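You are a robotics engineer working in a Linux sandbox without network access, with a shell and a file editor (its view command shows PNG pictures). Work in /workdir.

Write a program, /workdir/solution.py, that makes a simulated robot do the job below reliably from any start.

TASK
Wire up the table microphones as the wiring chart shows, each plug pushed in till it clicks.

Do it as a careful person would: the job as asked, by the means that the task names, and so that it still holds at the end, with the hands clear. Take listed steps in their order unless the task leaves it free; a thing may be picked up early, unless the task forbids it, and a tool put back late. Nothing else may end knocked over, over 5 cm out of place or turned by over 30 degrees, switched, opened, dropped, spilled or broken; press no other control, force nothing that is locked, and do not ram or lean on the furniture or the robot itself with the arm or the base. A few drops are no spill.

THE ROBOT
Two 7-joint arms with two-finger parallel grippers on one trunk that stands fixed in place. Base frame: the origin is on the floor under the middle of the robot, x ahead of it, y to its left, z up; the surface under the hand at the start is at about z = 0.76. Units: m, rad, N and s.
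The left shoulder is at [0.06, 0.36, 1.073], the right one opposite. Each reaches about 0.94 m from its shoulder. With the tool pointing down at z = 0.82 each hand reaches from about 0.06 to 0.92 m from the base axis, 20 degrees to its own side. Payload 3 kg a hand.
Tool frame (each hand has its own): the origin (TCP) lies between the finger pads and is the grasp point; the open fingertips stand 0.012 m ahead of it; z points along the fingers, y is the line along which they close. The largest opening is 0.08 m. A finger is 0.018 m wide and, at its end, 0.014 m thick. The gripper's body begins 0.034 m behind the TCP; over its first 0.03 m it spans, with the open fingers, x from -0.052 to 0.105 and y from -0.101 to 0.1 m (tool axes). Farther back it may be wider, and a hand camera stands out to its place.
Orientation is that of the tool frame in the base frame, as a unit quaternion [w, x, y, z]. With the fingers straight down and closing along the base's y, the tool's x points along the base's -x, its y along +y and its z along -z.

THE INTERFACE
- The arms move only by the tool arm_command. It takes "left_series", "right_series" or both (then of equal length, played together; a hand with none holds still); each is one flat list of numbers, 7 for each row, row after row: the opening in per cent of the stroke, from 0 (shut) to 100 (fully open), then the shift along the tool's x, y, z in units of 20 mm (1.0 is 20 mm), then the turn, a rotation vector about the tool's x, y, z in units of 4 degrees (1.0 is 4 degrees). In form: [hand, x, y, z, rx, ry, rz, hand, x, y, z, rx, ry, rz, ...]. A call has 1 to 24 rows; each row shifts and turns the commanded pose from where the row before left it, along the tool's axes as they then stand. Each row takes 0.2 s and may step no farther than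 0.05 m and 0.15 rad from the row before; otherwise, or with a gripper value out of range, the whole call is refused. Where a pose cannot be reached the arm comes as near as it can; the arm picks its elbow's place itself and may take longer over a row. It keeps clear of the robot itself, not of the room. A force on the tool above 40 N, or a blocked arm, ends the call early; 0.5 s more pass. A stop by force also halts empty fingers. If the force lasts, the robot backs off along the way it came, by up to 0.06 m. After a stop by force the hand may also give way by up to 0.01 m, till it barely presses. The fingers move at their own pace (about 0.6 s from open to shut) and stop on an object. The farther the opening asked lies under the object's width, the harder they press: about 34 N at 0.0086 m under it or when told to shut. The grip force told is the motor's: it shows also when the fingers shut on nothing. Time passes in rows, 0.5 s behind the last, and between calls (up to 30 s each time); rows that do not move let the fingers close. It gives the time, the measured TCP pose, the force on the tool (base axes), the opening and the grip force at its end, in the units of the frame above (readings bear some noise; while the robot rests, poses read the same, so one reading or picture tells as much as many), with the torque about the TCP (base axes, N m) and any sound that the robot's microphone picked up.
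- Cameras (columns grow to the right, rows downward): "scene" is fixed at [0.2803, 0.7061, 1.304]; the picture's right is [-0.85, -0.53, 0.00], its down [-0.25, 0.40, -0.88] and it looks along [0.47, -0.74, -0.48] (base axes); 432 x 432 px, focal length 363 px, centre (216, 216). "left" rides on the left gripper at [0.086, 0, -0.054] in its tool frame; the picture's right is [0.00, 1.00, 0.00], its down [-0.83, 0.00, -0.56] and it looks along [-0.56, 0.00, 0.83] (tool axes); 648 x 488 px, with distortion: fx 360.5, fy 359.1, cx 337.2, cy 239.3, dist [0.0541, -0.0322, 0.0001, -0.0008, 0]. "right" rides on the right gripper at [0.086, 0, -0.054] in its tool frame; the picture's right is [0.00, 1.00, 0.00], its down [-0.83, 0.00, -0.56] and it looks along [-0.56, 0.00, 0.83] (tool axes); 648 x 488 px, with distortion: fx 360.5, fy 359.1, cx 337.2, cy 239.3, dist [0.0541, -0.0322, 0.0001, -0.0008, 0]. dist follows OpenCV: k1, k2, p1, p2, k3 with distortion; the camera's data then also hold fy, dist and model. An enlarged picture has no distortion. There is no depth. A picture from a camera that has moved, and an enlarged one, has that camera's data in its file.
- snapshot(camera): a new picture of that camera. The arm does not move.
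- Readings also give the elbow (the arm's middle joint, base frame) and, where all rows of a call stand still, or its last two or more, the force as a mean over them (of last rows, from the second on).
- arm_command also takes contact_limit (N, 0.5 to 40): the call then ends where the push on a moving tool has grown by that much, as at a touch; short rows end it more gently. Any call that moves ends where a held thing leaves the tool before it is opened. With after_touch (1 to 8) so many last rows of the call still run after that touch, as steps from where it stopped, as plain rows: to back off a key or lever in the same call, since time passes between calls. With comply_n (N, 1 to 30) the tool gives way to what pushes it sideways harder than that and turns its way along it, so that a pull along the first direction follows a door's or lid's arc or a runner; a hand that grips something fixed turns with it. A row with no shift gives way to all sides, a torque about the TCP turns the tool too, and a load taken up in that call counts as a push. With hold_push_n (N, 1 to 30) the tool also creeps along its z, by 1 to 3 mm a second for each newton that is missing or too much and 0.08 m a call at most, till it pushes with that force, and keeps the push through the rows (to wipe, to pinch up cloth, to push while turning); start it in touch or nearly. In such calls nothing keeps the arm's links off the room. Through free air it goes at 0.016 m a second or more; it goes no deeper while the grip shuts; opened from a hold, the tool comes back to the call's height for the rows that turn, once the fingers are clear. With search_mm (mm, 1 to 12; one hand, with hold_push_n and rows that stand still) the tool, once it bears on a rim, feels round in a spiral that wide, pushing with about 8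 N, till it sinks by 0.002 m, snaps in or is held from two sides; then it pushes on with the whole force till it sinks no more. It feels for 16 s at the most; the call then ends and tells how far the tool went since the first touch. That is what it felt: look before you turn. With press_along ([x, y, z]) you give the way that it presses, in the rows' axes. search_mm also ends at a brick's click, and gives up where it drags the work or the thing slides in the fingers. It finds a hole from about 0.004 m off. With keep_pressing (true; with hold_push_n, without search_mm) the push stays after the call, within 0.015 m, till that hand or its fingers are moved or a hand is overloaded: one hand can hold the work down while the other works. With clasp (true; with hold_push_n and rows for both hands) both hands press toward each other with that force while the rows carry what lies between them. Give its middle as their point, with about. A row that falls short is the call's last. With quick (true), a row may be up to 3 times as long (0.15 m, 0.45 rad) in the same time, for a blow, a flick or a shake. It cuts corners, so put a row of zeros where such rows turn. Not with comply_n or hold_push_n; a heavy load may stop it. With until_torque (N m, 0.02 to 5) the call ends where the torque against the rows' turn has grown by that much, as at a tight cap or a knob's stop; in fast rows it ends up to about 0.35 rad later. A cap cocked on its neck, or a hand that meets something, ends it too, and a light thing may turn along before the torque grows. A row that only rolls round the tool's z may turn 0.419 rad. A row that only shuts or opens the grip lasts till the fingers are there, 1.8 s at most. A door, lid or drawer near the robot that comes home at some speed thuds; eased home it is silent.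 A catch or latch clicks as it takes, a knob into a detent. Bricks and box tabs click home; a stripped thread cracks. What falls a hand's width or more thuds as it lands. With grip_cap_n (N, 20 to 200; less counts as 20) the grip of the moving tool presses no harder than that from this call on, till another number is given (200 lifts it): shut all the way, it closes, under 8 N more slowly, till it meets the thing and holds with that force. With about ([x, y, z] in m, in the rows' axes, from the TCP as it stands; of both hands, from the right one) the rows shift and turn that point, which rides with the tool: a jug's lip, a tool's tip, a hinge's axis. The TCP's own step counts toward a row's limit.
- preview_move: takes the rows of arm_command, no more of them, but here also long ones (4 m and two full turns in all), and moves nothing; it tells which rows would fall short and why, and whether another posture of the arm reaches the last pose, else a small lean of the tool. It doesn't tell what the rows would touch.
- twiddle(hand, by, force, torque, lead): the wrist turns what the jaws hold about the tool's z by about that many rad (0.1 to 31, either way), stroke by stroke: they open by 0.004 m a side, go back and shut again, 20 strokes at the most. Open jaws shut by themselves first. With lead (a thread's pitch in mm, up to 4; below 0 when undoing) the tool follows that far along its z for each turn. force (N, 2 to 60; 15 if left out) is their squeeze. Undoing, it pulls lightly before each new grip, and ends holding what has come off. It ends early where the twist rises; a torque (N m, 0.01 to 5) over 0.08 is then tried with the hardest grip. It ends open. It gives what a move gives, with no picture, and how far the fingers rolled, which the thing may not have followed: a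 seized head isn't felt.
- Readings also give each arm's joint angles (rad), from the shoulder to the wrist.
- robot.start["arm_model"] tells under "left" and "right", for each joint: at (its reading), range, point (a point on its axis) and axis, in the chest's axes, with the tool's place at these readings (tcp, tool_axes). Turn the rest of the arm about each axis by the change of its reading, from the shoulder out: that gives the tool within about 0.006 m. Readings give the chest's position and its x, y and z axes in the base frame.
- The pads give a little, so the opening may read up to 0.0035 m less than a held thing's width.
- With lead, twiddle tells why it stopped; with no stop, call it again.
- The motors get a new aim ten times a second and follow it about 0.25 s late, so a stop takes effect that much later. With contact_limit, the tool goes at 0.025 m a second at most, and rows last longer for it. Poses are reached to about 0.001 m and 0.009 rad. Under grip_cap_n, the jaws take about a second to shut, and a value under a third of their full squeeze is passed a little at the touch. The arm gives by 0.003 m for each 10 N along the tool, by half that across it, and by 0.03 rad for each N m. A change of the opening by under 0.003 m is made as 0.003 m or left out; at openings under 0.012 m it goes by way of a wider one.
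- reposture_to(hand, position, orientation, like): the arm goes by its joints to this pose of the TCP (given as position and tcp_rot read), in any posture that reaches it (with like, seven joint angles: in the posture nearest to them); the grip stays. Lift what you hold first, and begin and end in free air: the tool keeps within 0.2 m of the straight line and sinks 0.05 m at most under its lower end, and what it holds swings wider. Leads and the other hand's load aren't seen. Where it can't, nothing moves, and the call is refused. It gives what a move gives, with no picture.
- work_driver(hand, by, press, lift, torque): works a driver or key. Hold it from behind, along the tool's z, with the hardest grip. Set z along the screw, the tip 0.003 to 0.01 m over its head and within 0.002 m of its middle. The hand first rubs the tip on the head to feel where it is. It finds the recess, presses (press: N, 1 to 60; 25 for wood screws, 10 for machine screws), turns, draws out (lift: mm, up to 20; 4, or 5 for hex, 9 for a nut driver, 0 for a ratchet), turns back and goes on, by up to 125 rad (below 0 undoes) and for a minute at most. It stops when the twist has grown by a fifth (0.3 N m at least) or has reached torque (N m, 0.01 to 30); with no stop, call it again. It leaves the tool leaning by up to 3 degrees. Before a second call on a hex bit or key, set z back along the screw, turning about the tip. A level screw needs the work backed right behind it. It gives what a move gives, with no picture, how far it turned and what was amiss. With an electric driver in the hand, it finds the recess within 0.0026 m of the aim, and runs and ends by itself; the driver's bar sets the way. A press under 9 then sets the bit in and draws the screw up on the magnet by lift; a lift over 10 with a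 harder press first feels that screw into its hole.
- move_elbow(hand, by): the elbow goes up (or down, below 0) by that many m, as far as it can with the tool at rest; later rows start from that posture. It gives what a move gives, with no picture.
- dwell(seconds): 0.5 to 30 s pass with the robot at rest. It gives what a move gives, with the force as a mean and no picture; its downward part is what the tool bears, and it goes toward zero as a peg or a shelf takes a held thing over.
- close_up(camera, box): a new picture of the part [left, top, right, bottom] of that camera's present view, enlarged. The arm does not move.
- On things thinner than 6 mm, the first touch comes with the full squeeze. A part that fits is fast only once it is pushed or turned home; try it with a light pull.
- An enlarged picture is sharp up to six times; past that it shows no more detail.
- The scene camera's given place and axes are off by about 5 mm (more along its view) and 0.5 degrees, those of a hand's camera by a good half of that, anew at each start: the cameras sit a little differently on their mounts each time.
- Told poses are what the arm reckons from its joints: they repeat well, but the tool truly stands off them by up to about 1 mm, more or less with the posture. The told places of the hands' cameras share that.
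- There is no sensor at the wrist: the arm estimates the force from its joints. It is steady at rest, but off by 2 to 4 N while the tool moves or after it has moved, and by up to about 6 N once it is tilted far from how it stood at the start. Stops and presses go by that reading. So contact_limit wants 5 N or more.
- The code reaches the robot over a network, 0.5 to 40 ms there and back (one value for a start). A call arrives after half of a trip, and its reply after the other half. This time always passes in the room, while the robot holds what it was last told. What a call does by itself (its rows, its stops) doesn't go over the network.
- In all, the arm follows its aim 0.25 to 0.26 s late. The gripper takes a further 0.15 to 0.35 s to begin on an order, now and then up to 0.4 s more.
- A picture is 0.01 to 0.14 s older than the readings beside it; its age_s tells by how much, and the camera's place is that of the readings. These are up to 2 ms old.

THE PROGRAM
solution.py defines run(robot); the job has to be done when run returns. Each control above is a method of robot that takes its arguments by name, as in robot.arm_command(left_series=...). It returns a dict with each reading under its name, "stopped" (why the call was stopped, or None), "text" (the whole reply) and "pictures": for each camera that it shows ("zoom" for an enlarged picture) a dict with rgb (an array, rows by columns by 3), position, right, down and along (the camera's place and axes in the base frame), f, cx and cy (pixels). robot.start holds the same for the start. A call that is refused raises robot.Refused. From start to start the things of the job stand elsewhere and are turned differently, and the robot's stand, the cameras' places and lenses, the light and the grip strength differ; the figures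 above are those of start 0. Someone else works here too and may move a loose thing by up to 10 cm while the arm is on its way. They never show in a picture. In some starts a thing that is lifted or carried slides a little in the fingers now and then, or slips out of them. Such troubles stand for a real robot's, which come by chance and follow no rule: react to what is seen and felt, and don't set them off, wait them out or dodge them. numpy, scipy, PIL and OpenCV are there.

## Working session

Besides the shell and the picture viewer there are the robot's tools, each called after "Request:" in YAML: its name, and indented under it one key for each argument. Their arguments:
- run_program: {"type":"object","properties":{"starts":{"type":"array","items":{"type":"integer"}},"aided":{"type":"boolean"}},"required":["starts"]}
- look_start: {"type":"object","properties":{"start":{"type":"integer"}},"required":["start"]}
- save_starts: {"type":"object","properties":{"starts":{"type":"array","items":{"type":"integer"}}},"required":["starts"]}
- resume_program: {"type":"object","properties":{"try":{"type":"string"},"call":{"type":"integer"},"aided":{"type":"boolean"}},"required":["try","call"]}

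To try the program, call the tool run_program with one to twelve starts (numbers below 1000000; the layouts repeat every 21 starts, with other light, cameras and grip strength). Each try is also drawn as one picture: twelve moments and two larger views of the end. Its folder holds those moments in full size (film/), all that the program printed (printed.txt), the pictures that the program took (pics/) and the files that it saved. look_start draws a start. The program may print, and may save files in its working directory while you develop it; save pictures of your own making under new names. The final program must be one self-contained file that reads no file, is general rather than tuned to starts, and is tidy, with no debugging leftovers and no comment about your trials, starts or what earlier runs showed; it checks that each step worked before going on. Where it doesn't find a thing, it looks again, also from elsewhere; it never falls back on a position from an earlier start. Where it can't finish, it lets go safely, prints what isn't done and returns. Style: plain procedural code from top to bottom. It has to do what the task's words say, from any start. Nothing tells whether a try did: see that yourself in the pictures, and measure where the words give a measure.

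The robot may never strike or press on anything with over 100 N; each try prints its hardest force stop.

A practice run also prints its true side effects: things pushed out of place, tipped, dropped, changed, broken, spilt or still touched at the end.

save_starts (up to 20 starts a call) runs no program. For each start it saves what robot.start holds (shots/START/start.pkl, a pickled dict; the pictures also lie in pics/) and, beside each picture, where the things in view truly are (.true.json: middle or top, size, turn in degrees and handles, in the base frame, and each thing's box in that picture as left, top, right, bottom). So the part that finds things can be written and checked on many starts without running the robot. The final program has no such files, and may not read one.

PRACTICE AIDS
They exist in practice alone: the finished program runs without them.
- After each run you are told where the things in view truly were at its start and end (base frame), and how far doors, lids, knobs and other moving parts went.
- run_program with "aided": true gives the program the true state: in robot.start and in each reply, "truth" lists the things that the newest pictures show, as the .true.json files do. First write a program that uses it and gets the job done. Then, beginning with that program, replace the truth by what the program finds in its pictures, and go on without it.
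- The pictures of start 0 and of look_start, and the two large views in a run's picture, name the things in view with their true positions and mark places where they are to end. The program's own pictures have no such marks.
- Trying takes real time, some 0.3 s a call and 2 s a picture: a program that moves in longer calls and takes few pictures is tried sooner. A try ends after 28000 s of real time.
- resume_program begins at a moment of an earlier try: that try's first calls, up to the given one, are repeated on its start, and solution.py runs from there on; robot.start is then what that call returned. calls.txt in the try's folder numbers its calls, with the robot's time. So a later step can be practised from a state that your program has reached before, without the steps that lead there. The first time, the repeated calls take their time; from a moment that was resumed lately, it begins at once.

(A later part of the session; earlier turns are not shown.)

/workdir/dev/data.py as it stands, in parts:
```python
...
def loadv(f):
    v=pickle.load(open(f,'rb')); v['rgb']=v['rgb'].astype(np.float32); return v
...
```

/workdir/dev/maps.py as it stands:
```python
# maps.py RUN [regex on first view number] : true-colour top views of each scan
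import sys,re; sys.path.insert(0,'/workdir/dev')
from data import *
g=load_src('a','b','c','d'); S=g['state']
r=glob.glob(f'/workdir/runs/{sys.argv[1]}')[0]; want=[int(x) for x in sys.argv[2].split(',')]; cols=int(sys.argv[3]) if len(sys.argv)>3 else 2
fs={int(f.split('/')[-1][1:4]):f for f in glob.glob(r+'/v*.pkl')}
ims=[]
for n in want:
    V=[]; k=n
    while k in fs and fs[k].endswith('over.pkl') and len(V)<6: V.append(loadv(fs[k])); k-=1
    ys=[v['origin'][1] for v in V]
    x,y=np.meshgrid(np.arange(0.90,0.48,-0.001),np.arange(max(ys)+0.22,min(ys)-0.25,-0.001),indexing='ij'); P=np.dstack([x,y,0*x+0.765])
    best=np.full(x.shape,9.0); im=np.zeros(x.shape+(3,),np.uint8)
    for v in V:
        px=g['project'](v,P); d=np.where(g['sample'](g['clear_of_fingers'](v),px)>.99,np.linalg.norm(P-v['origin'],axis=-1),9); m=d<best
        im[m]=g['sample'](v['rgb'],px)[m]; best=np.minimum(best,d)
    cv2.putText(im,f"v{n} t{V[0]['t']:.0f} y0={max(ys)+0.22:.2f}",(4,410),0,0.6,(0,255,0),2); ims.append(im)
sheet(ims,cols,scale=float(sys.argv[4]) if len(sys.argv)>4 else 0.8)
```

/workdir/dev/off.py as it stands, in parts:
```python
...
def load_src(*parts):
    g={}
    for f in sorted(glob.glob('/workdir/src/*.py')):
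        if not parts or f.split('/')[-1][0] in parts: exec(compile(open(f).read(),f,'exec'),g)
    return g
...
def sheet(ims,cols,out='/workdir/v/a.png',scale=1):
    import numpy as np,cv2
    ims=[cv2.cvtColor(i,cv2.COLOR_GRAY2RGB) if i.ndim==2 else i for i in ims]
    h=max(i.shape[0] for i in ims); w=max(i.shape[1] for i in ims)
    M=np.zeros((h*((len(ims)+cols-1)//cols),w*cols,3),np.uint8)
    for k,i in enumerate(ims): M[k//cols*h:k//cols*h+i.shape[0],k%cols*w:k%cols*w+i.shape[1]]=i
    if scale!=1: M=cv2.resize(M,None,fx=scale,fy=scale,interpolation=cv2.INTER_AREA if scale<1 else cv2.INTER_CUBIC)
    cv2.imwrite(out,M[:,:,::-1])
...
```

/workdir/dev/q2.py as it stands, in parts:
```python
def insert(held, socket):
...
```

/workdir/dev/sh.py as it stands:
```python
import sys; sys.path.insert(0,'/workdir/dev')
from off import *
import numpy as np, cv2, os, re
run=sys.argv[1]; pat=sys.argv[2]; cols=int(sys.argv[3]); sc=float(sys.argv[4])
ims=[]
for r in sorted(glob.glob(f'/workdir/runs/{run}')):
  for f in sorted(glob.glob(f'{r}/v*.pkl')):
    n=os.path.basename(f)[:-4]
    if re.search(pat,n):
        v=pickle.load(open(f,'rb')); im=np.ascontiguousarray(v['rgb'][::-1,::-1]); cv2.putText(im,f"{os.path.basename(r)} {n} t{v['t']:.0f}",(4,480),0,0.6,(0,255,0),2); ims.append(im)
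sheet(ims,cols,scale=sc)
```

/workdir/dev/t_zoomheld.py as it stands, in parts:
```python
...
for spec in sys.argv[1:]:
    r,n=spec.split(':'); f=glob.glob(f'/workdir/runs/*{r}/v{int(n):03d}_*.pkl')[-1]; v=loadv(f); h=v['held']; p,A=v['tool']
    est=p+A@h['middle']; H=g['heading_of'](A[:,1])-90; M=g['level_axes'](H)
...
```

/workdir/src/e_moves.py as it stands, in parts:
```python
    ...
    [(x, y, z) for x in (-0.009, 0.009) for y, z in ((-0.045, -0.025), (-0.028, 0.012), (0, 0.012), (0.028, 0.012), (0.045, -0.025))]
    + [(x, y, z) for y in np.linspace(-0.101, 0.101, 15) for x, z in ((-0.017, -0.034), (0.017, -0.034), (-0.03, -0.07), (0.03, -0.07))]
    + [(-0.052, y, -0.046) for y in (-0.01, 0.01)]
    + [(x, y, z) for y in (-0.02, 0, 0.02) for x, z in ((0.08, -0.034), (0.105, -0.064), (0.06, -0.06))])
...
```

```bash
cd /workdir; python3 dev/lg.py '034*'
```

```text
== 034_start47

[21|7|c16] rake c1.0 left .72 .21 .77 .63 .20 .77
[38|10|c26] rake c1.8 left .62 .19 .77 .67 .2 .77
[53|13|c36] LINE L30b c10 @0.65,0.26,86 t7.5 push 3:14 5:14 7:14*
[91|19|c68] rake c7.4 left .69 -.06 .77 .64 -.12 .77
[108|22|c78] S1 IN L20 c2 @0.64,-0.17,-98 |sock -6,1,1 t9.7 |side26 1,1.1,3 sq6:-7/-13.3 g7 STOP40 sq7:-6/-13.2 g0 |side27 6,3.1,-1 sq4:-10/-13.3*
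[182|31|c140] S1 OUT R20 c4 @0.70,-0.23,90 t6.0 |side35 -2,-1.8,4 sq9:-2/14.1*
[243|39|c187] S2 IN R20 c1 @0.62,-0.27,-77 |sock -3,2,-0 t6.3 |side43 1,2.3,-2 sq6:-6/-13.0*
[299|47|c232] S2 OUT R20 c4 @0.59,-0.18,93 t10.6 |side51 3,1.6,4 sq7:-6/13.4*
[353|55|c272] S3 IN R20 c0 @0.60,-0.43,-102 t5.4>5.3>8.0 |side59 2,-1.3,-2 sq7:-6/-13.0*
[416|63|c320] NONE
[433|70|c335] NONE
[449|77|c350] move_plug c7.8 .74 -.52 -91.5 right 10 10 .00 .00 1.0 .61 -.64 -111.1 STOP( the held thing left the tool; the commanded )
[473|82|c368] rake c1.1 right .76 -.48 .77 .71 -.47 .77
[494|86|c380] NONE
[510|93|c395] NONE
[526|100|c410] S3 OUT R20 c5 @0.54,-0.44,54 |hov 0.01
[541|106|c422] move_plug c8.6 .71 -.52 -83.0 right 20 0 .00 .00 .0 .63 -.68 -105.9
[568|111|c441] S3 OUT R20 c2 @0.72,-0.37,74 t6.0 |side115 1,-0.9,-1 sq5:-8/14.7 g11 STOP( the force on the tool passed its limit at 46) sq6:-10/14.9*
[623|119|c485] S4 IN R20 c0 @0.64,-0.60,-93 t8.6 |side123 1,-0.9,-3 sq6:-6/-13.0*
[677|126|c524] move_plug c8.3 .60 .31 97.0 left 20 0 .00 .00 .0 .65 .47 91.2
[705|130|c544] USB L30 c4 @0.65,0.15,-97 way1 t5.5 push 2:11 4:13 6:11*
[744|136|c575] call box USB L20 c0 @0.64,0.43,73 t4.0 push 2:13 4:13 6:11*
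[778|142|c606] REC L30 c10 @0.61,0.24,92 t7.9 push 2:7 3:9 5:7*
[814|148|c636] recorder IN L20 c8 @0.62,0.03,-92 way1 t2.6 push 6:25 10:19 11:21 |SHOULDERS push 9:20 11:22 13:21 |TAP 5.3 False push 6:6 8:7 10:10 |TAP 11.2 False push 15:4 16:4 17:8 |TAP 21.0 True |END []
== 034_start48

[20|7|c16] rake c8.8 left .60 .34 .77 .65 .36 .77
[36|10|c26] rake c9.7 left .67 .36 .77 .62 .36 .77
[49|13|c35] rake c11.0 left .67 .39 .77 .62 .39 .77
[64|16|c45] rake c11.9 left .60 .37 .77 .65 .38 .77
[81|19|c55] rake c13.0 left .64 .37 .77 .69 .37 .77
[97|22|c65] rake c14.3 left .67 .2 .77 .61 .18 .77
[112|25|c75] S1 IN L30b c15 @0.62,0.11,-82 t-2.7 t-2.5 t-2.6 t-2.4 t-2.3 t-2.1 t-2.4 |LAY DOWN
[174|31|c134] rake c14.9 left .67 .26 .77 .62 .26 .77
[190|34|c144] rake c16.0 left .60 .26 .77 .65 .27 .77
[207|37|c154] rake c17.1 left .66 .24 .77 .61 .24 .77
[222|40|c164] rake c18.2 left .69 .10 .77 .66 .06 .77
[237|43|c174] S1 IN L30b c5 @0.68,0.01,-60 way1 t5.3>6.8 |side47 -1,-0.5,-7 sq7:-4/-12.0*
[295|51|c222] S1 OUT R20 c4 @0.73,-0.17,88 |landed 2.4 |landed 2.2 STOP40 |landed 2.3
[334|59|c253] S2 IN R20 c7 @0.65,-0.17,80 t5.7 |side63 -0,-0.4,-0 sq5:-7/-13.6*
[395|67|c296] S1 OUT R20 c0 @0.61,-0.34,-97 t5.3>6.3 |side71 -1,-0.4,4 sq8:-4/15.3*
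[456|75|c342] move_plug c6.3 .64 -.38 -95.5 right 20 0 .00 .00 .0 .63 -.46 -98.5
[485|80|c363] S2 OUT R20 c4 @0.69,-0.14,82 t7.0 |side84 0,0.5,0 sq5:-7/15.6*
[538|88|c407] S3 IN R20 c0 @0.63,-0.41,-92 t6.9 |side92 0,-0.5,-1 sq6:-6/-14.0*
[593|96|c451] rake c1.1 right .74 -.42 .77 .69 -.42 .77
[612|100|c463] move_plug c7.8 .69 -.49 -78.5 right 10 10 .00 .00 1.0 .63 -.61 -102.2
[642|105|c484] S3 OUT R20 c2 @0.70,-0.29,80 |landed 3.3 |landed 5.2 |landed 3.1
[679|113|c515] S3 OUT R30 c6 @0.70,-0.29,80 |landed 4.0 |landed 2.8 |landed 3.7
[719|121|c546] rake c7.6 right .70 -.36 .77 .65 -.34 .77
[741|125|c558] S3 OUT R20 c8 @0.67,-0.28,76 t5.9 |side129 -0,0.1,0 sq6:-6/14.8*
[796|133|c601] S4 IN R20 c0 @0.63,-0.56,-93 t6.9 |side137 -0,0.3,-1 sq6:-7/-13.7*
[853|140|c643] rake c1.2 left .62 .23 .77 .67 .23 .77
[869|143|c653] rake c1.2 left .68 .23 .77 .63 .23 .77
[886|146|c663] rake c14.2 left .60 .19 .77 .65 .18 .77
[900|149|c673] rake c13.1 left .66 .17 .77 .61 .19 .77
[916|152|c683] USB L30 c12 @0.64,0.33,68 |hov 0.39 t1.5 push 2:13 3:15 6:12*
[950|158|c711] call box USB L20 c9 @0.63,-0.00,-70 |landed 3.5 t2.7 push 2:10 4:12 6:11*
[995|165|c749] REC L30 c12 @0.59,0.25,92 |hov 0.39 t1.0 push 5:15 6:15 9:15*
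[1033|171|c782] recorder IN L20 c0 @0.63,0.08,-84 way2 t6.6 push 0:9 2:12 5:11*
[1080|181|c821] LINE L30 c10 @0.61,0.30,84 STOP( the force on the tool passed its limit at 46) |LAY DOWN
[1113|187|c848] NONE
[1128|194|c863] NONE
[1144|201|c878] rake c14.8 left .69 .14 .77 .64 .13 .77 STOP( the force on the tool passed its limit at 64)
[1156|204|c887] NONE
[1173|211|c902] NONE
[1190|218|c917] rake c18.0 left .69 .14 .77 .62 .12 .77 STOP( the force on the tool passed its limit at 11)
[1201|221|c926] NONE
[1217|228|c941] NONE
[1235|235|c956] rake c22.7 left .64 .21 .77 .69 .22 .77 STOP( the force on the tool passed its limit at 72)
[1247|238|c965] NONE
[1263|245|c980] NONE
[1280|252|c995] NONE
[1297|259|c1010] NONE
[1313|266|c1025] rake c16.4 left .70 .09 .77 .61 .03 .77 STOP( the force on the tool passed its limit at 55)
[1326|269|c1034] NONE
[1340|276|c1049] NONE
[1356|283|c1064] rake c18.5 left .67 .09 .77 .71 .10 .77 STOP( the force on the tool passed its limit at 10)
[1369|286|c1073] NONE
[1386|293|c1088] NONE
[1403|300|c1103] rake c2.6 left .66 .13 .77 .71 .14 .77 STOP( the force on the tool passed its limit at 59)
[1415|303|c1112] NONE
[1433|310|c1127] NONE
[1448|317|c1142] rake c21.8 left .70 .08 .77 .60 .00 .77 STOP( the force on the tool passed its limit at 57) |END ['control LINE']
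== 034_start50

[21|7|c16] rake c1.4 left .73 -.06 .77 .68 -.08 .77
[37|10|c26] rake c11.1 left .70 -.10 .77 .64 -.14 .77
[54|13|c36] rake c11.6 left .69 -.12 .77 .64 -.13 .77
[71|16|c46] S1 IN L20 c10 @0.64,-0.18,-94 t4.8>4.8>6.8 |side20 -1,-1.6,1 sq8:-3/-13.5*
[136|23|c95] rake c9.8 left .68 .11 .77 .64 .14 .77
[153|26|c105] LINE L30b c3 @0.64,0.18,88 t5.8 push 1:11 3:11 6:10*
[193|33|c136] S1 OUT R20 c4 @0.63,-0.22,110 t6.7 |side37 1,0.1,1 sq6:-6/14.0*
[247|41|c176] S2 IN R20 c0 @0.61,-0.38,-93 t5.2>5.6 |side45 -1,-0.2,-0 sq8:-3/-13.4*
[304|49|c220] S2 OUT R20 c6 @0.73,-0.33,92 t5.2>5.7 |side53 -1,0.5,-0 sq7:-7/15.2 g11 STOP40 sq8:-6/14.2*
[365|57|c265] S3 IN R20 c2 @0.69,-0.57,-82 t7.1 |side61 0,0.1,-0 sq6:-7/-14.3*
[420|65|c309] rake c1.1 right .74 -.56 .77 .69 -.57 .77
[438|69|c321] rake c1.0 right .70 -.57 .77 .65 -.58 .77
[457|73|c333] S4 IN R30 c10 @0.70,-0.63,-70 t7.1 |side77 0,0.3,-0 sq7:-7/-14.1 g12 STOP40 sq8:-5/-13.9 g0 |side78 10,0.9,1 sq2:-13/-13.7*
[528|82|c392] S3 OUT R20 c9 @0.65,-0.29,88 t7.8 |side86 0,0.2,1 sq5:-8/13.4*
[582|89|c433] move_plug c7.3 .61 .24 95.5 left 20 0 .00 .00 .0 .61 .36 91.8 way1
[609|93|c453] rake c9.3 left .59 .08 .77 .64 .10 .77
[625|96|c463] USB L30 c9 @0.61,0.38,90 way1 t1.1 push 3:13 3:18 6:16*
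[664|102|c495] rake c7.7 left .60 -.02 .77 .61 .06 .77
[681|105|c505] call box USB L20 c7 @0.67,0.03,-22 t3.5 push 2:15 4:16 6:15*
[716|111|c536] REC L30 c4 @0.68,0.13,63 t4.4 push 1:11 3:15 6:13*
[747|117|c566] recorder IN L20 c1 @0.60,-0.10,-98 t6.6 push 1:10 3:13 5:11* |END []
== 034_start51

[21|7|c16] LINE L30 c4 @0.70,0.17,80 t8.2 push 1:9 3:10 4:11*
[58|13|c44] S1 IN L20 c1 @0.64,-0.18,-88 t7.7 |side17 0,-0.4,-1 sq5:-7/-14.1*
[118|21|c89] S1 OUT R20 c4 @0.60,-0.24,92 t7.9 |side25 1,0.1,1 sq6:-7/14.2*
[175|29|c130] S2 IN R20 c0 @0.62,-0.33,-100 t5.8 |side33 0,1.0,-0 sq5:-7/-14.0*
[226|37|c166] rake c9.5 right .72 -.53 .77 .68 -.51 .77
[243|41|c177] move_plug c1.8 .69 -.59 -101.5 right 10 10 .00 .00 1.0 .61 -.67 -111.8
[273|46|c199] S2 OUT R20 c6 @0.76,-0.38,60 |landed 2.7 |landed 2.6 |landed 2.8
[311|54|c230] move_plug c1.6 .74 -.53 -85.5 right 10 10 .00 .00 1.0 .61 -.53 -113.8
[342|59|c252] S2 OUT R20 c4 @0.75,-0.23,72 |landed 6.6 |landed 6.4 |landed 6.5
[379|67|c283] S2 OUT R20 c7 @0.71,-0.37,60 t6.3 |side71 -0,0.6,6 sq7:-5/12.0*
[435|75|c327] S3 IN R20 c5 @0.64,-0.51,-90 |landed 3.0 t3.8>5.7 |side80 -4,-1.0,5 sq10:0/-14.6 g8 |side81 12,0.6,1 sq2:-12/-14.0*
[519|85|c396] move_plug c6.1 .61 -.5 -93.0 right 20 0 .00 .00 .0 .63 -.7 -101.4
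[550|90|c416] S3 OUT R20 c9 @0.70,-0.35,80 |sock 4,1,0 t6.2 |side94 0,0.4,-1 sq6:-5/14.3*
[609|98|c460] S4 IN R20 c0 @0.64,-0.66,-98 t5.4>5.4>7.1 |side102 1,0.4,-0 sq8:-4/-14.6*
[669|105|c504] rake c9.0 left .68 .16 .77 .63 .14 .77
[685|108|c514] rake c1.0 left .65 .15 .77 .60 .12 .77
[700|111|c524] rake c1.9 left .59 .11 .77 .63 .15 .77
[713|114|c533] rake c12.1 left .58 .13 .77 .62 .16 .77
[728|117|c543] rake c13.3 left .66 .12 .77 .62 .11 .77
[743|120|c553] rake c14.0 left .58 .15 .77 .63 .18 .77
[758|123|c563] move_plug c13.8 .63 .23 101.5 left 20 0 .00 .00 .0 .65 .39 98.5
[785|127|c581] USB L30 c13 @0.66,0.40,97 t2.2 push 2:24 5:23 8:24 |SHOULDERS push 7:22 8:25 10:27 STOP( the force on the tool passed its limit at 42) |TAP 2.5 True
[845|134|c634] call box USB L20 c8 @0.72,0.04,-27 |sock 10,-3,1 t-0.6 t-0.4 t-0.5 t-0.4 t-0.7 t2.1 push 2:10 4:12 6:11*
[899|140|c686] rake c9.4 left .65 .09 .77 .61 .06 .77
[914|143|c696] rake c9.9 left .63 .06 .77 .61 .02 .77
[928|146|c706] REC L30b c10 @0.55,0.03,177 |hov 0.39 t12.4 push 4:18 6:17 7:20*
[974|152|c740] recorder IN L20 c8 @0.69,-0.00,-90 way2 t8.8 push 0:6 0:12 4:9* |END []
```

```bash
cd /workdir; python3 dev/maps.py 034_start48 7,10,13,16,19,22,25,31,34,37,40,43 3 0.55
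```

```text
(no output)
```

View /workdir/v/a.png

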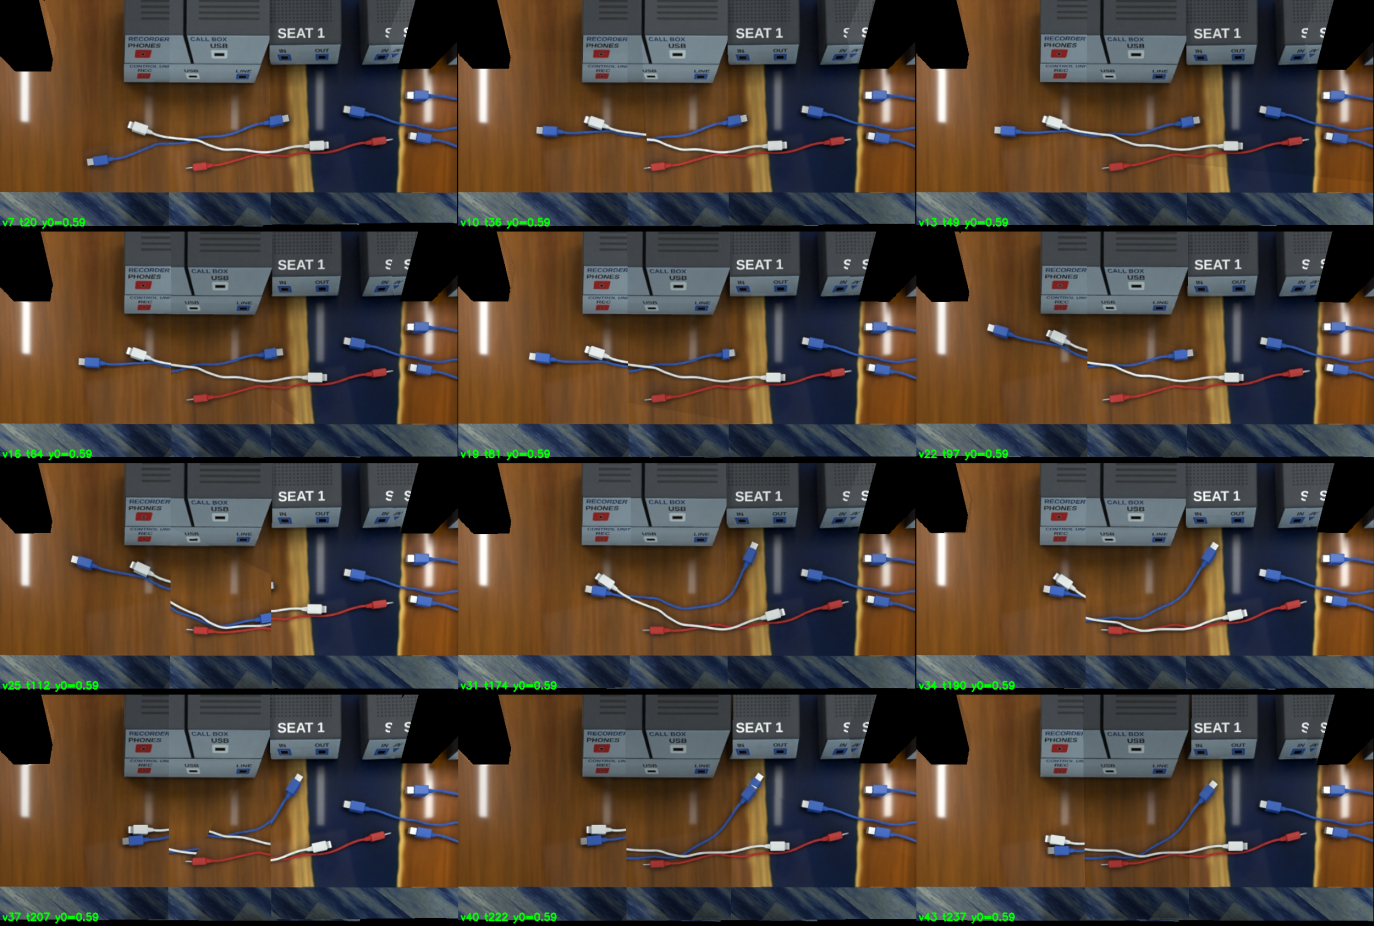

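```bash
cd /workdir && cat > dev/t_step.py <<'EOF'
# t_step.py RUN lastview pairindex : replay the planner on a saved scan
import sys; sys.path.insert(0,'/workdir/dev')
from data import *
g=load_src(); S=g['state']
def f(x):
    if isinstance(x,(float,np.floating)): return round(float(x),3)
    if isinstance(x,dict): return f([x['place'][:2],x['heading']])
    if isinstance(x,(np.ndarray,tuple,list)): return [f(y) for y in x]
    return x
g['dbg']=lambda *a: print(*f(a))
for n in ('plug_up','move_plug','rake','clear_plug'):
    def fn(*a,n=n): pass
    fn.__name__=n; g[n]=fn
def load(run,n,count=None):
    r=glob.glob(f'/workdir/runs/{run}')[0]; fs={int(x.split('/')[-1][1:4]):x for x in glob.glob(r+'/v*.pkl')}
    V=[loadv(fs[n])]; count=count or (3 if V[0]['hand']=='left' else 4)
    V+=[loadv(fs[n-k]) for k in range(1,count)]
    v=V[0]; S.update(v['state']); S.update(units=v['units'],wired=v['wired']); g['note_obstacles']()
    S['table']=g['map_table']([g['mark_colours'](x) for x in V]); return V
if __name__=='__main__':
  for n in sys.argv[2].split(','):
    load(sys.argv[1],int(n)); pair=g['CHART'][int(sys.argv[3])]; done=[s for s in pair if s in S['wired']]
    leads=g['find_leads'](g['plug_in'](pair[0])['colour'],*done)
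    allowed={s:g['socket_costs'](s) for s in pair}
    if len(sys.argv)>4:
      for s in pair: print(s,f(list(allowed[s].items())))
      for l in leads:
        for p in l['plugs']:
            if 'socket' in p: continue
            print('plug',f(p))
            for gr in g['UPRIGHT_GRIPS']+g['LOW_GRIPS']+g['ROLLED_GRIPS']:
                t=g['grip_stance'](p,gr); print('   ',gr[:3],'room',f(g['hand_room'](*t)),'crowd',f(g['crowding'](p,gr)),[h for h in ('left','right') if g['reaches'](h,*t)])
        for st in g['plug_steps'](l['plugs'],pair,allowed): print(f(st))
    g['next_step'](leads,pair)
EOF
python3 dev/t_step.py 034_start48 7,16 0 v; grep -n "" runs/034_start48/log.txt | sed -n '/^[0-9]*:\[1080/,/^[0-9]*:\[1113/p' | cut -c1-330
```

```text
control LINE [[['left', [30, 0, 0.011, 0.004, 0.6]], 0.504], [['right', [30, 0, 0.011, 0.004, 0.6]], 0.504], [['left', [30, 0, 0.015, 0.002, 1.2]], 0.004], [['right', [30, 0, 0.015, 0.002, 1.2]], 0.004]]
seat 1 IN [[['left', [30, 0, 0.011, 0.004, 0.6]], 1.879], [['right', [30, 0, 0.011, 0.004, 0.6]], 1.879], [['left', [30, 0, 0.015, 0.002, 1.2]], 0.546], [['right', [30, 0, 0.015, 0.002, 1.2]], 0.546]]
plug [[0.608, 0.41], 98.5]
    (20, 0, 0.005) room 0.035 crowd 0.104 ['left']
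    (10, 0, 0.004) room 0.038 crowd 0.103 ['left']
    (30, 0, 0.011) room 0.033 crowd 0.347 ['left']
    (30, 0, 0.015) room 0.033 crowd 0.362 ['left']
    (10, 10, 0.004) room 0.028 crowd 0.103 ['left']
    (10, -10, 0.004) room 0.052 crowd 0.103 ['left']
plug [[0.681, 0.09], -78.5]
    (20, 0, 0.005) room -0.017 crowd 0.092 ['left']
    (10, 0, 0.004) room -0.02 crowd 0.09 ['left']
    (30, 0, 0.011) room -0.02 crowd 0.299 ['left']
    (30, 0, 0.015) room -0.02 crowd 0.356 ['left']
    (10, 10, 0.004) room -0.007 crowd 0.09 ['left']
    (10, -10, 0.004) room -0.03 crowd 0.09 ['left']
266:[1080|181|c821] SCAN ['control LINE', 'seat 1 IN'] ['seat 1 IN'] [[4, 32]]
267:[1080|181|c821]  step plug_up cost 10.2 [[[0.606, 0.296], 84.5], 'control LINE', 'left', [30, 0, 0.011, 0.004, 0.6]] of [[10.2, 'p'], [14.4, 'r']]
268:[1084|182|c823]   socket control LINE left moved [-0.419, -0.401] turned 0.0
269:[1087|183|c825]   hover left blue fit 0.585 [-1.1, 1.4] 1.7
270:[1093|183|c831]   gripped 0.015 [-2.2, -0.0, 16.3] [[0.604, 0.287, 0.779], 86.2, 30.4, 0.274] [-1.2, -1.0, 1.6]
271:[1094|183|c832]   carry way 0 0.0081
272:[1099|184|c835]    stopped left stopped in row 2 (left hand): the force on the tool passed its limit at 46 N (the readings are from after the stop); the commanded pose is now the mea [[0.706, 0.164, 0.802], 1.3, 31.2, 0.244]
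273:[1102|184|c838]   LAY DOWN
274:[1104|184|c840]    stopped left stopped in row 4 (left hand): the force on the tool changed by as much as was asked; the commanded pose now lies on the row's line, as far along as th [[0.687, 0.163, 0.793], -0.202, 30.9, -0.301]
275:[1113|187|c848] SCAN ['control LINE', 'seat 1 IN'] ['seat 1 IN'] []Traceback (most recent call last):
  File "/workdir/dev/t_step.py", line 33, in <module>
    for st in g['plug_steps'](l['plugs'],pair,allowed): print(f(st))
              ~~~~~~~~~~~~~~~^^^^^^^^^^^^^^^^^^^^^^^^^
  File "/workdir/src/g_plan.py", line 88, in plug_steps
    + min(cheapest_grip(rest, allowed[partner])[0], 2.5 + cheapest_grip(rest, allowed[None])[0], 8))
                                                                              ~~~~~~~^^^^^^
KeyError: None
```

```bash
cd /workdir && sed -i "s/    allowed={s:g\['socket_costs'\](s) for s in pair}/    allowed={s:g['socket_costs'](s) for s in pair}; allowed[None]={(h,gr):0.0 for h in ('left','right') for gr in g['UPRIGHT_GRIPS']+g['ROLLED_GRIPS']}/" dev/t_step.py && python3 dev/t_step.py 034_start48 7,16 0 v | grep -v "^    (\|^control\|^seat"; python3 dev/sh.py 034_start48 'v18[2-7]|v194|v201|v204' 3 0.7
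```

```text
plug [[0.608, 0.41], 98.5]
plug [[0.681, 0.09], -78.5]
[13.825, [[0.608, 0.41], 98.5], 'control LINE', 'left', [30, 0, 0.011, 0.004, 0.6]]
[23.236, [[0.608, 0.41], 98.5], 'seat 1 IN', 'left', [30, 0, 0.015, 0.002, 1.2]]
[inf, [[0.681, 0.09], -78.5], 'control LINE', None, None]
[inf, [[0.681, 0.09], -78.5], 'seat 1 IN', None, None]
 step rake cost 8.792 ['left', [0.607, 0.343, 0.776], [0.654, 0.361, 0.776]] of [[8.8, 'r'], [9.7, 'r'], [13.8, 'p'], [20.5, 'm'], [23.2, 'p'], [inf, 'p']]
plug [[0.611, 0.422], 98.5]
plug [[0.678, 0.102], -84.5]
[14.105, [[0.611, 0.422], 98.5], 'control LINE', 'left', [30, 0, 0.011, 0.004, 0.6]]
[22.957, [[0.611, 0.422], 98.5], 'seat 1 IN', 'left', [30, 0, 0.015, 0.002, 1.2]]
[inf, [[0.678, 0.102], -84.5], 'control LINE', None, None]
[inf, [[0.678, 0.102], -84.5], 'seat 1 IN', None, None]
 step rake cost 11.934 ['left', [0.606, 0.371, 0.776], [0.653, 0.387, 0.776]] of [[11.9, 'r'], [12.9, 'r'], [14.1, 'p'], [23.0, 'p'], [23.7, 'm'], [inf, 'p']]
```

View /workdir/v/a.png

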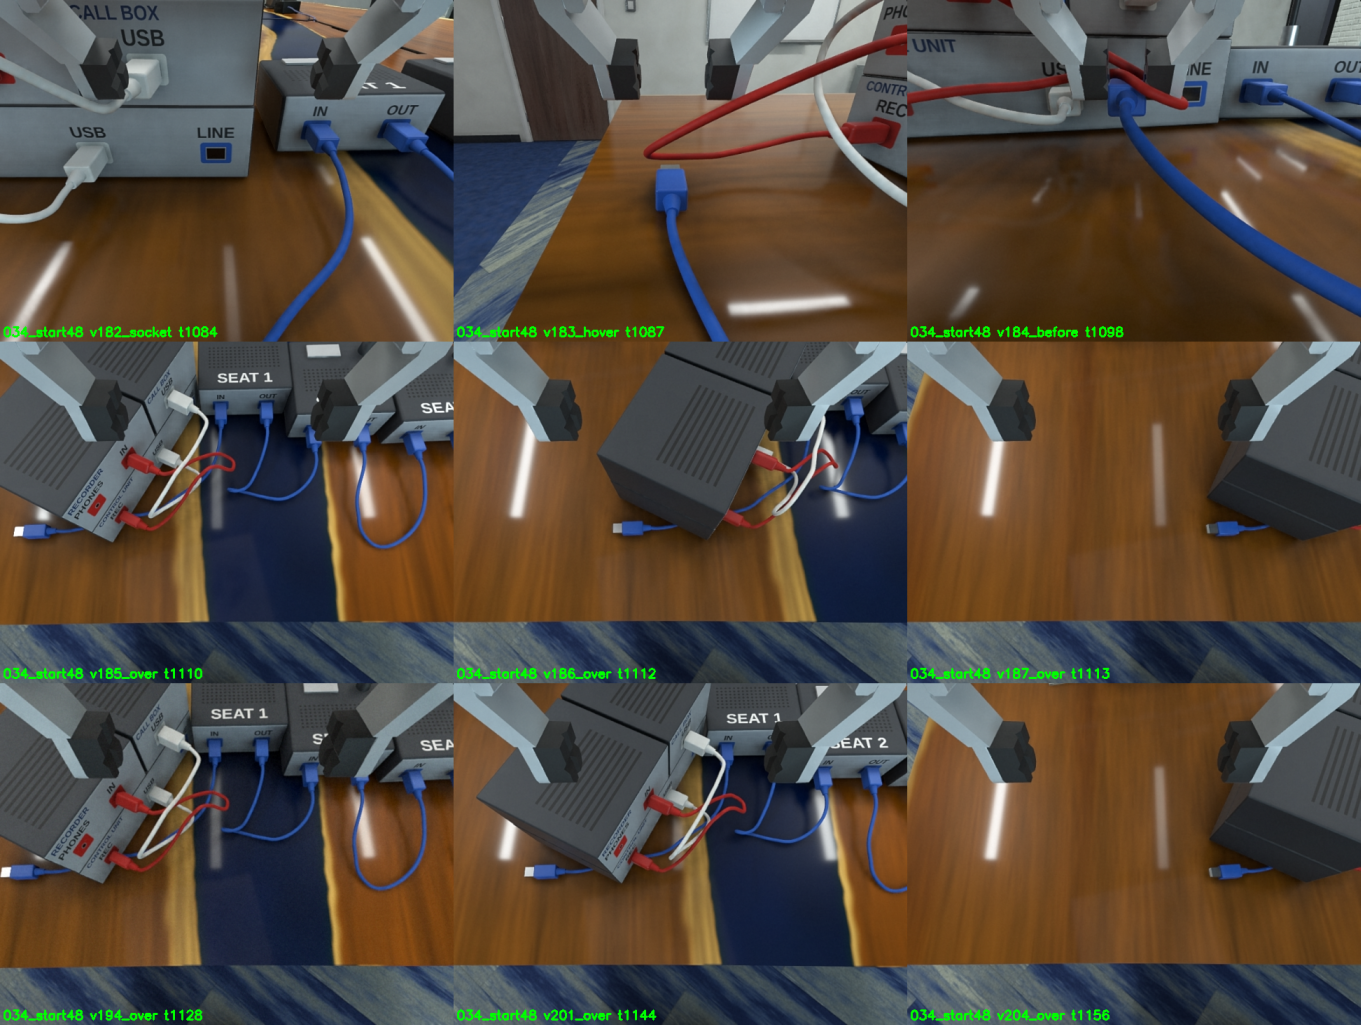

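```bash
cd /workdir && cat > dev/shm.py <<'EOF'
# shm.py cols scale run:n,n,n run:n ...
import sys; sys.path.insert(0,'/workdir/dev')
from off import *
import numpy as np, cv2, os
ims=[]
for a in sys.argv[3:]:
    r,ns=a.split(':')
    for n in ns.split(','):
        f=glob.glob(f'/workdir/runs/*{r}/v{int(n):03d}_*.pkl'); f=sorted(f)[-1]
        v=pickle.load(open(f,'rb')); im=np.ascontiguousarray(v['rgb'][::-1,::-1]); cv2.putText(im,f"{r} {os.path.basename(f)[:-4]} t{v['t']:.0f}",(4,480),0,0.7,(0,255,0),2); ims.append(im)
sheet(ims,int(sys.argv[1]),scale=float(sys.argv[2]))
EOF
python3 dev/shm.py 3 0.7 48:53,55,107,109,115 51:48,61,63,77; grep -h "landed\|at 40" -B1 runs/034_start48/log.txt | grep "stopped" | sed 's/stopped in row//; s/(left hand)://; s/(right hand)://; s/the force on.*\[\[/ [[/' | cut -c1-120 | head -14
```

```text
[308|53|c228]    stopped right  5   [[0.726, -0.174, 0.782], 89.4, 19.8, -0.142]
[323|55|c242]    stopped right  5   [[0.726, -0.174, 0.782], 89.3, 20.0, -0.366]
[660|108|c497]    stopped right  4   [[0.702, -0.3, 0.785], 79.5, 19.8, -0.146]
[691|115|c521]    stopped right  4   [[0.701, -0.304, 0.783], 78.8, 29.8, -0.465]
```

View /workdir/v/a.png

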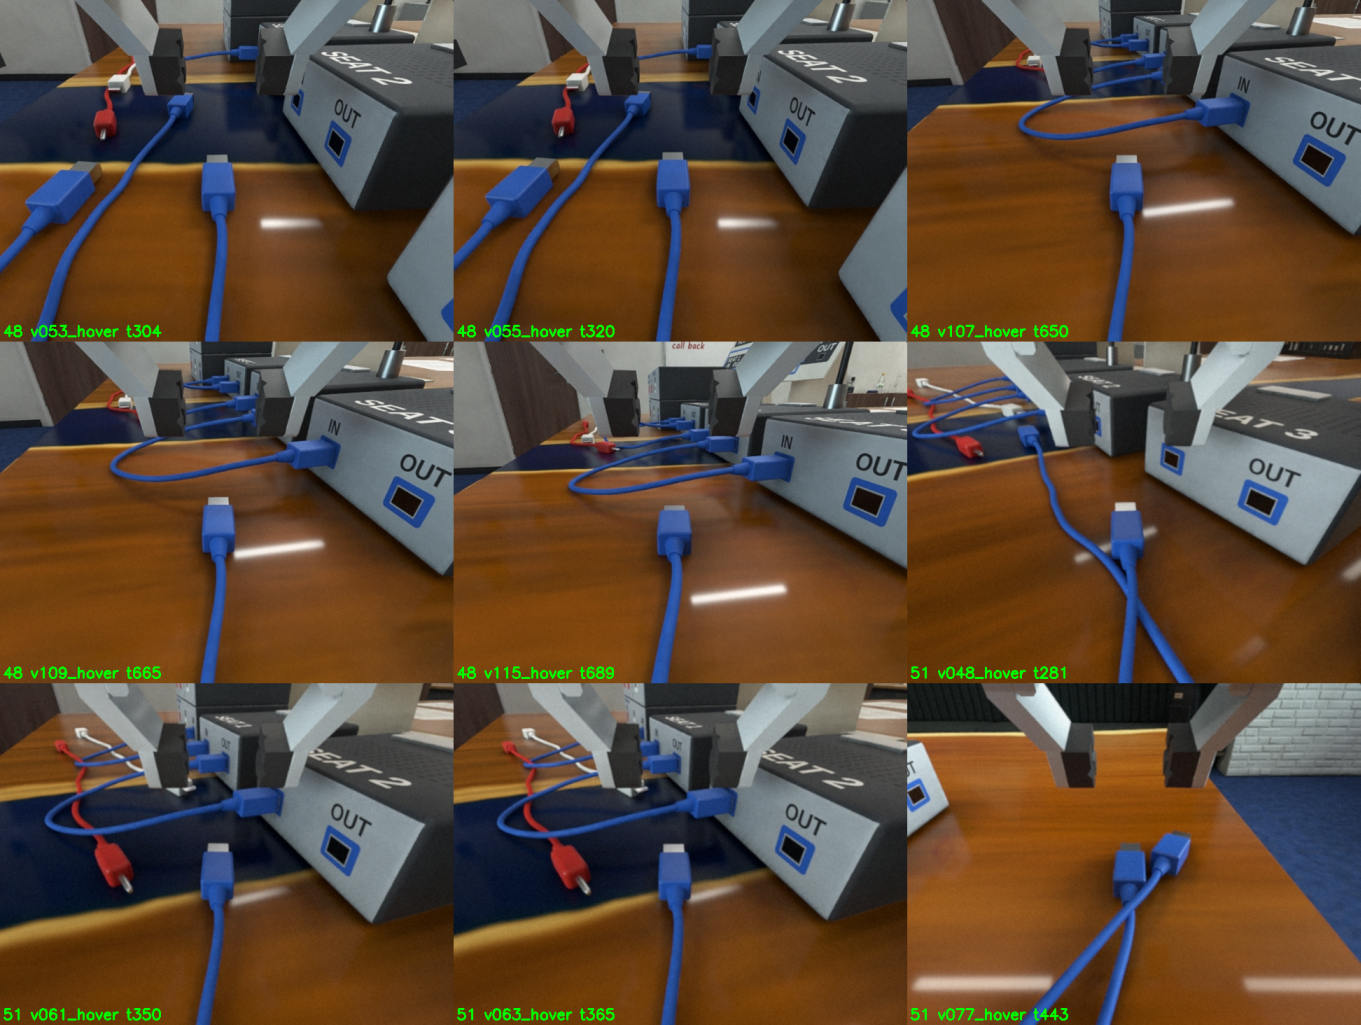

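```bash
cd /workdir && cat > dev/t_room2.py <<'EOF'
import sys; sys.path.insert(0,'/workdir/dev')
from t_step import *
new=np.array(
    [(x, y, z) for x in (-0.009, 0.009) for y, z in ((-0.045, -0.025), (-0.028, 0.012), (0, 0.012), (0.028, 0.012), (0.045, -0.025))]
    + [(x, y, z) for y in np.linspace(-0.101, 0.101, 15) for x, z in ((-0.017, -0.034), (-0.006,-0.034),(0.006,-0.034),(0.017, -0.034), (0.0215,-0.046),(0.026,-0.058),(-0.03, -0.07), (0.03, -0.07))]
    + [(-0.052, y, -0.046) for y in (-0.01, 0.01)]
    + [(x, y, z) for y in (-0.02, 0, 0.02) for x, z in ((0.08, -0.034), (0.105, -0.064), (0.06, -0.06))])
old=g['HAND_OUTLINE']
import re
for r in sorted(glob.glob('/workdir/runs/034*')):
    L=open(r+'/log.txt').read().split('\n')
    for i,l in enumerate(L):
        if 'hover' in l:
            n=int(l.split('|')[1]); v=loadv(glob.glob(f'{r}/v{n:03d}*')[0]); S.update(v['state']); S.update(units=v['units'],wired=v['wired']); g['note_obstacles']()
            p,A=v['tool']; d=[float(x) for x in re.findall(r'-?\d+\.?\d*',l.split('fit')[1])]
            h=g['heading_of'](A[:,1])-90; t=np.degrees(np.arctan2(A[:,2]@g['ahead'](h),-A[:,0]@g['ahead'](h))); ro=np.degrees(np.arcsin(A[2,1]))
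            p=p+[d[1]/1000,d[2]/1000,-0.05]; out=[]
            for o in (old,new): g['HAND_OUTLINE']=o; out.append(round(1000*g['hand_room'](p,h+d[3],t,ro),1))
            res=next(x for x in L[i+1:] if 'gripped' in x or 'landed' in x or 'SCAN' in x)
            if out[1]<7 or 'landed' in res: print(r[-2:],n,np.round(p,3),round(h),round(t),round(ro),out,res.split('] ')[1][:16])
    a=loadv(glob.glob(r+'/v004*')[0])['units']; b=loadv(sorted(glob.glob(r+'/v*end.pkl'))[-1])['units']
    print({k:(np.round(1000*(b[k]['place']-a[k]['place'])[:2]).tolist(),round(float(b[k]['heading']-a[k]['heading']))) for k in a}, np.round(a['stack']['place'],3),round(float(a['stack']['heading']),1))
EOF
python3 dev/t_room2.py; sed -n '/^\[814/,$p' runs/034_start47/log.txt | grep -v SCAN | cut -c1-110 | sed 's/^[^ ]* *//' | tr '\n' ';'
```

```text
47 33 [ 0.703 -0.236  0.78 ] -270 20 0 [np.float64(4.0), np.float64(4.0)]   gripped 0.0148
{'stack': ([0.0, 0.0], 0), 'seat 1': ([-2.0, 2.0], -2), 'seat 2': ([-5.0, 2.0], -2), 'seat 3': ([4.0, 4.0], -1), 'seat 4': ([1.0, 2.0], -1)} [0.77 0.2  0.76] 0.8
48 53 [ 0.725 -0.174  0.779] 88 20 0 [np.float64(2.1), np.float64(-1.6)]   landed 2.4
48 54 [ 0.725 -0.175  0.78 ] 89 20 0 [np.float64(3.3), np.float64(-0.5)]   landed 2.2
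48 55 [ 0.726 -0.175  0.778] 89 20 0 [np.float64(1.3), np.float64(-2.3)]   landed 2.3
48 82 [ 0.688 -0.143  0.78 ] 81 20 0 [np.float64(2.7), np.float64(1.2)]   gripped 0.015 
48 107 [ 0.701 -0.3    0.78 ] 80 20 0 [np.float64(2.5), np.float64(-3.4)]   landed 3.3
48 108 [ 0.703 -0.3    0.781] 80 20 0 [np.float64(4.3), np.float64(-3.5)]   landed 5.2
48 109 [ 0.703 -0.3    0.78 ] 80 20 0 [np.float64(3.4), np.float64(-3.6)]   landed 3.1
48 115 [ 0.7   -0.305  0.778] 80 30 0 [np.float64(1.3), np.float64(-4.2)]   landed 4.0
48 116 [ 0.701 -0.305  0.779] 79 30 0 [np.float64(3.0), np.float64(-2.6)]   landed 2.8
48 117 [ 0.701 -0.304  0.779] 80 30 0 [np.float64(2.3), np.float64(-3.2)]   landed 3.7
48 160 [0.628 0.006 0.78 ] -70 20 0 [np.float64(36.7), np.float64(35.3)]   landed 3.5
{'stack': ([-1.0, -0.0], 0), 'seat 1': ([2.0, 0.0], 0), 'seat 2': ([-0.0, -0.0], 0), 'seat 3': ([-0.0, 1.0], 1), 'seat 4': ([-0.0, 1.0], 0)} [0.752 0.249 0.76 ] -0.3
50 51 [ 0.723 -0.332  0.78 ] -268 20 0 [np.float64(3.0), np.float64(3.0)]   gripped 0.015 
50 59 [ 0.691 -0.562  0.779] -81 20 0 [np.float64(2.3), np.float64(-1.5)]   gripped 0.015 
50 75 [ 0.695 -0.621  0.779] -70 30 0 [np.float64(1.9), np.float64(-2.4)]   gripped 0.015 
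{'stack': ([-0.0, 0.0], 0), 'seat 1': ([0.0, 1.0], -1), 'seat 2': ([1.0, 2.0], -1), 'seat 3': ([1.0, 2.0], 0), 'seat 4': ([0.0, 1.0], 0)} [0.768 0.106 0.76 ] 20.2
51 48 [ 0.755 -0.39   0.78 ] 60 20 0 [np.float64(3.1), np.float64(-0.6)]   landed 2.7
51 49 [ 0.756 -0.39   0.779] 61 20 0 [np.float64(2.3), np.float64(-1.4)]   landed 2.6
51 50 [ 0.755 -0.391  0.78 ] 61 20 0 [np.float64(2.8), np.float64(-1.0)]   landed 2.8
51 55 [ 0.74  -0.526  0.778] -85 10 10 [np.float64(2.9), np.float64(2.9)]   gripped 0.0151
51 61 [ 0.747 -0.24   0.779] 72 20 0 [np.float64(2.3), np.float64(-1.7)]   landed 6.6
51 62 [ 0.746 -0.24   0.78 ] 71 20 0 [np.float64(3.3), np.float64(-1.6)]   landed 6.4
51 63 [ 0.747 -0.24   0.78 ] 70 20 0 [np.float64(3.3), np.float64(-1.5)]   landed 6.5
51 77 [ 0.64  -0.505  0.78 ] -90 20 0 [np.float64(45.4), np.float64(45.4)]   landed 3.0
{'stack': ([9.0, -2.0], 1), 'seat 1': ([1.0, 0.0], 0), 'seat 2': ([1.0, 0.0], 0), 'seat 3': ([3.0, 1.0], -1), 'seat 4': ([-1.0, 0.0], -1)} [0.819 0.156 0.76 ] -5.8
step plug_up cost 8.0 [[[0.625, 0.0268], -91.5], 'recorder IN', 'left', [20, 0, 0.005, 0.0055,;socket recorder IN left moved [-0.166, 0.214] turned 0.0;hover left red fit 0.429 [-0.674, 2.8] 1.3;gripped 0.0121 [-0.484, 0.0, 14.5] [[0.624, 0.035, 0.78], -90.4, 19.8, 0.149] [2.1, 0.8, -0.5;carry way 1 0.022;stopped left stopped in row 10 (left hand): the force on the tool changed by as much as was ;touch 2.6 0 0 [-0.5, 1.2, -1.6] False;push 0.798 5.1 False;push 2.2 4.9 False;push 3.4 10.0 False;push 3.9 12.3 False;push 4.8 15.5 False;push 5.8 20.1 False;push 6.5 25.2 False;push 9.5 19.4 False;push 11.4 20.7 False;SHOULDERS;push 2.2 -0.0036 False;push 4.2 -0.084 False;push 5.7 0.233 False;push 7.6 0.0218 False;push 8.5 4.0 False;push 8.6 8.6 False;push 8.8 16.2 False;push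 8.9 20.2 False;push 11.1 22.3 False;push 12.7 21.2 False;TAP 5.3 False;push 2.0 1.3 False;push 4.4 2.6 False;push 5.2 4.0 False;push 6.4 6.1 False;push 8.1 6.7 False;push 9.6 9.5 False;TAP 11.2 False;push 1.5 0.593 False;push 3.6 0.893 False;push 5.5 1.3 False;push 7.4 1.6 False;push 9.1 1.2 False;push 11.0 0.709 False;push 12.8 2.5 False;push 14.6 4.3 False;push 15.6 4.3 False;push 17.2 8.1 False;TAP 21.0 True;END [];
```

```bash
cd /workdir && python3 - <<'EOF'
s=open('src/e_moves.py').read()
a="    + [(x, y, z) for y in np.linspace(-0.101, 0.101, 15) for x, z in ((-0.017, -0.034), (0.017, -0.034), (-0.03, -0.07), (0.03, -0.07))]\n"
b="""    + [(x, y, z) for y in np.linspace(-0.101, 0.101, 15) for x, z in (
        (-0.03, -0.07), (-0.017, -0.034), (-0.006, -0.034), (0.006, -0.034), (0.017, -0.034), (0.0215, -0.046), (0.026, -0.058), (0.03, -0.07))]
"""
assert a in s; open('src/e_moves.py','w').write(s.replace(a,b))
EOF
head -20 dev/p12.py; grep "SHOULDERS" -B12 runs/034_start47/log.txt | grep "touch\|SHOULD\|push 0.798"; grep "SHOULDERS" -B8 runs/034_start51/log.txt | cut -c1-100; sed -n '643,668p' runs/034_start47/calls.txt | cut -c1-110 | head -8; ls runs/034_start47 | grep "v15[0-3]"; ls runs/034_start51 | grep "v1[23][09]\|v131"
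```

```text
def run(robot):
    state.update(robot=robot, now=dict(robot.start), heading={'left':0.0,'right':90.0}, working=None, opening={'left':0.08,'right':robot.start['right_opening']}, mount={hand: CAMERA_MOUNT for hand in SIDE}, wired=[], failed=[])
    hand='right'
    def rep(tag, r):
        print(tag, r.get('stopped'), np.round(stance(hand)[0],4), np.round(stance(hand)[1:],1), force_on(hand), state['now']['right_opening'], state['now']['right_grasp_force'], [l for l in r['text'].split('\n') if 'mean' in l and 'left' not in l])
    rep('start', robot.start)
    o = robot.start['right_opening']/0.0008
    still=[o,0,0,0,0,0,0]
    rep('still', play(hand,[still]*3))
    rep('tiny+still', play(hand,[[o,0,0,0.002,0,0,0]]+[still]*3))
    rep('tiny+still', play(hand,[[o,0,0,0.002,0,0,0]]+[still]*8))
    rep('tiny', play(hand,[[o,0,0,0.002,0,0,0]]))
    rep('dwell', call('dwell', seconds=2))
    for k in range(5):
        up = tool_pose(hand)[1].T @ UP * 0.1
        rep('up2', play(hand,[[o,*up,0,0,0]]+[still]*3))
[837|151|c652]    touch 2.6 0 0 [-0.5, 1.2, -1.6] False
[837|151|c653]      push 0.798 5.1 False
[852|151|c668]   SHOULDERS
[810|130|c598]    touch 2.2 0 0 [-0.4, -2.0, 2.5] False
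[811|130|c599]      push 0.199 6.6 False
[812|130|c600]      push 1.1 9.9 False
[813|130|c601]      push 2.0 16.1 False
[814|130|c602]      push 2.3 19.9 False
[815|130|c603]      push 2.5 23.7 False
[816|130|c604]      push 4.9 23.3 False
[817|130|c605]      push 7.6 24.5 False
[824|130|c612]   SHOULDERS
643 824.5 s arm_command
644 825.2 s arm_command
645 825.9 s arm_command
646 827.0 s arm_command
647 827.9 s arm_command
648 832.4 s arm_command
649 832.4 s snapshot
650 833.4 s arm_command
v150_hover.pkl
v151_before.pkl
v152_shoulders.pkl
v153_end.pkl
v120_over.pkl
v129_hover.pkl
v130_before.pkl
v131_shoulders.pkl
v139_over.pkl
```

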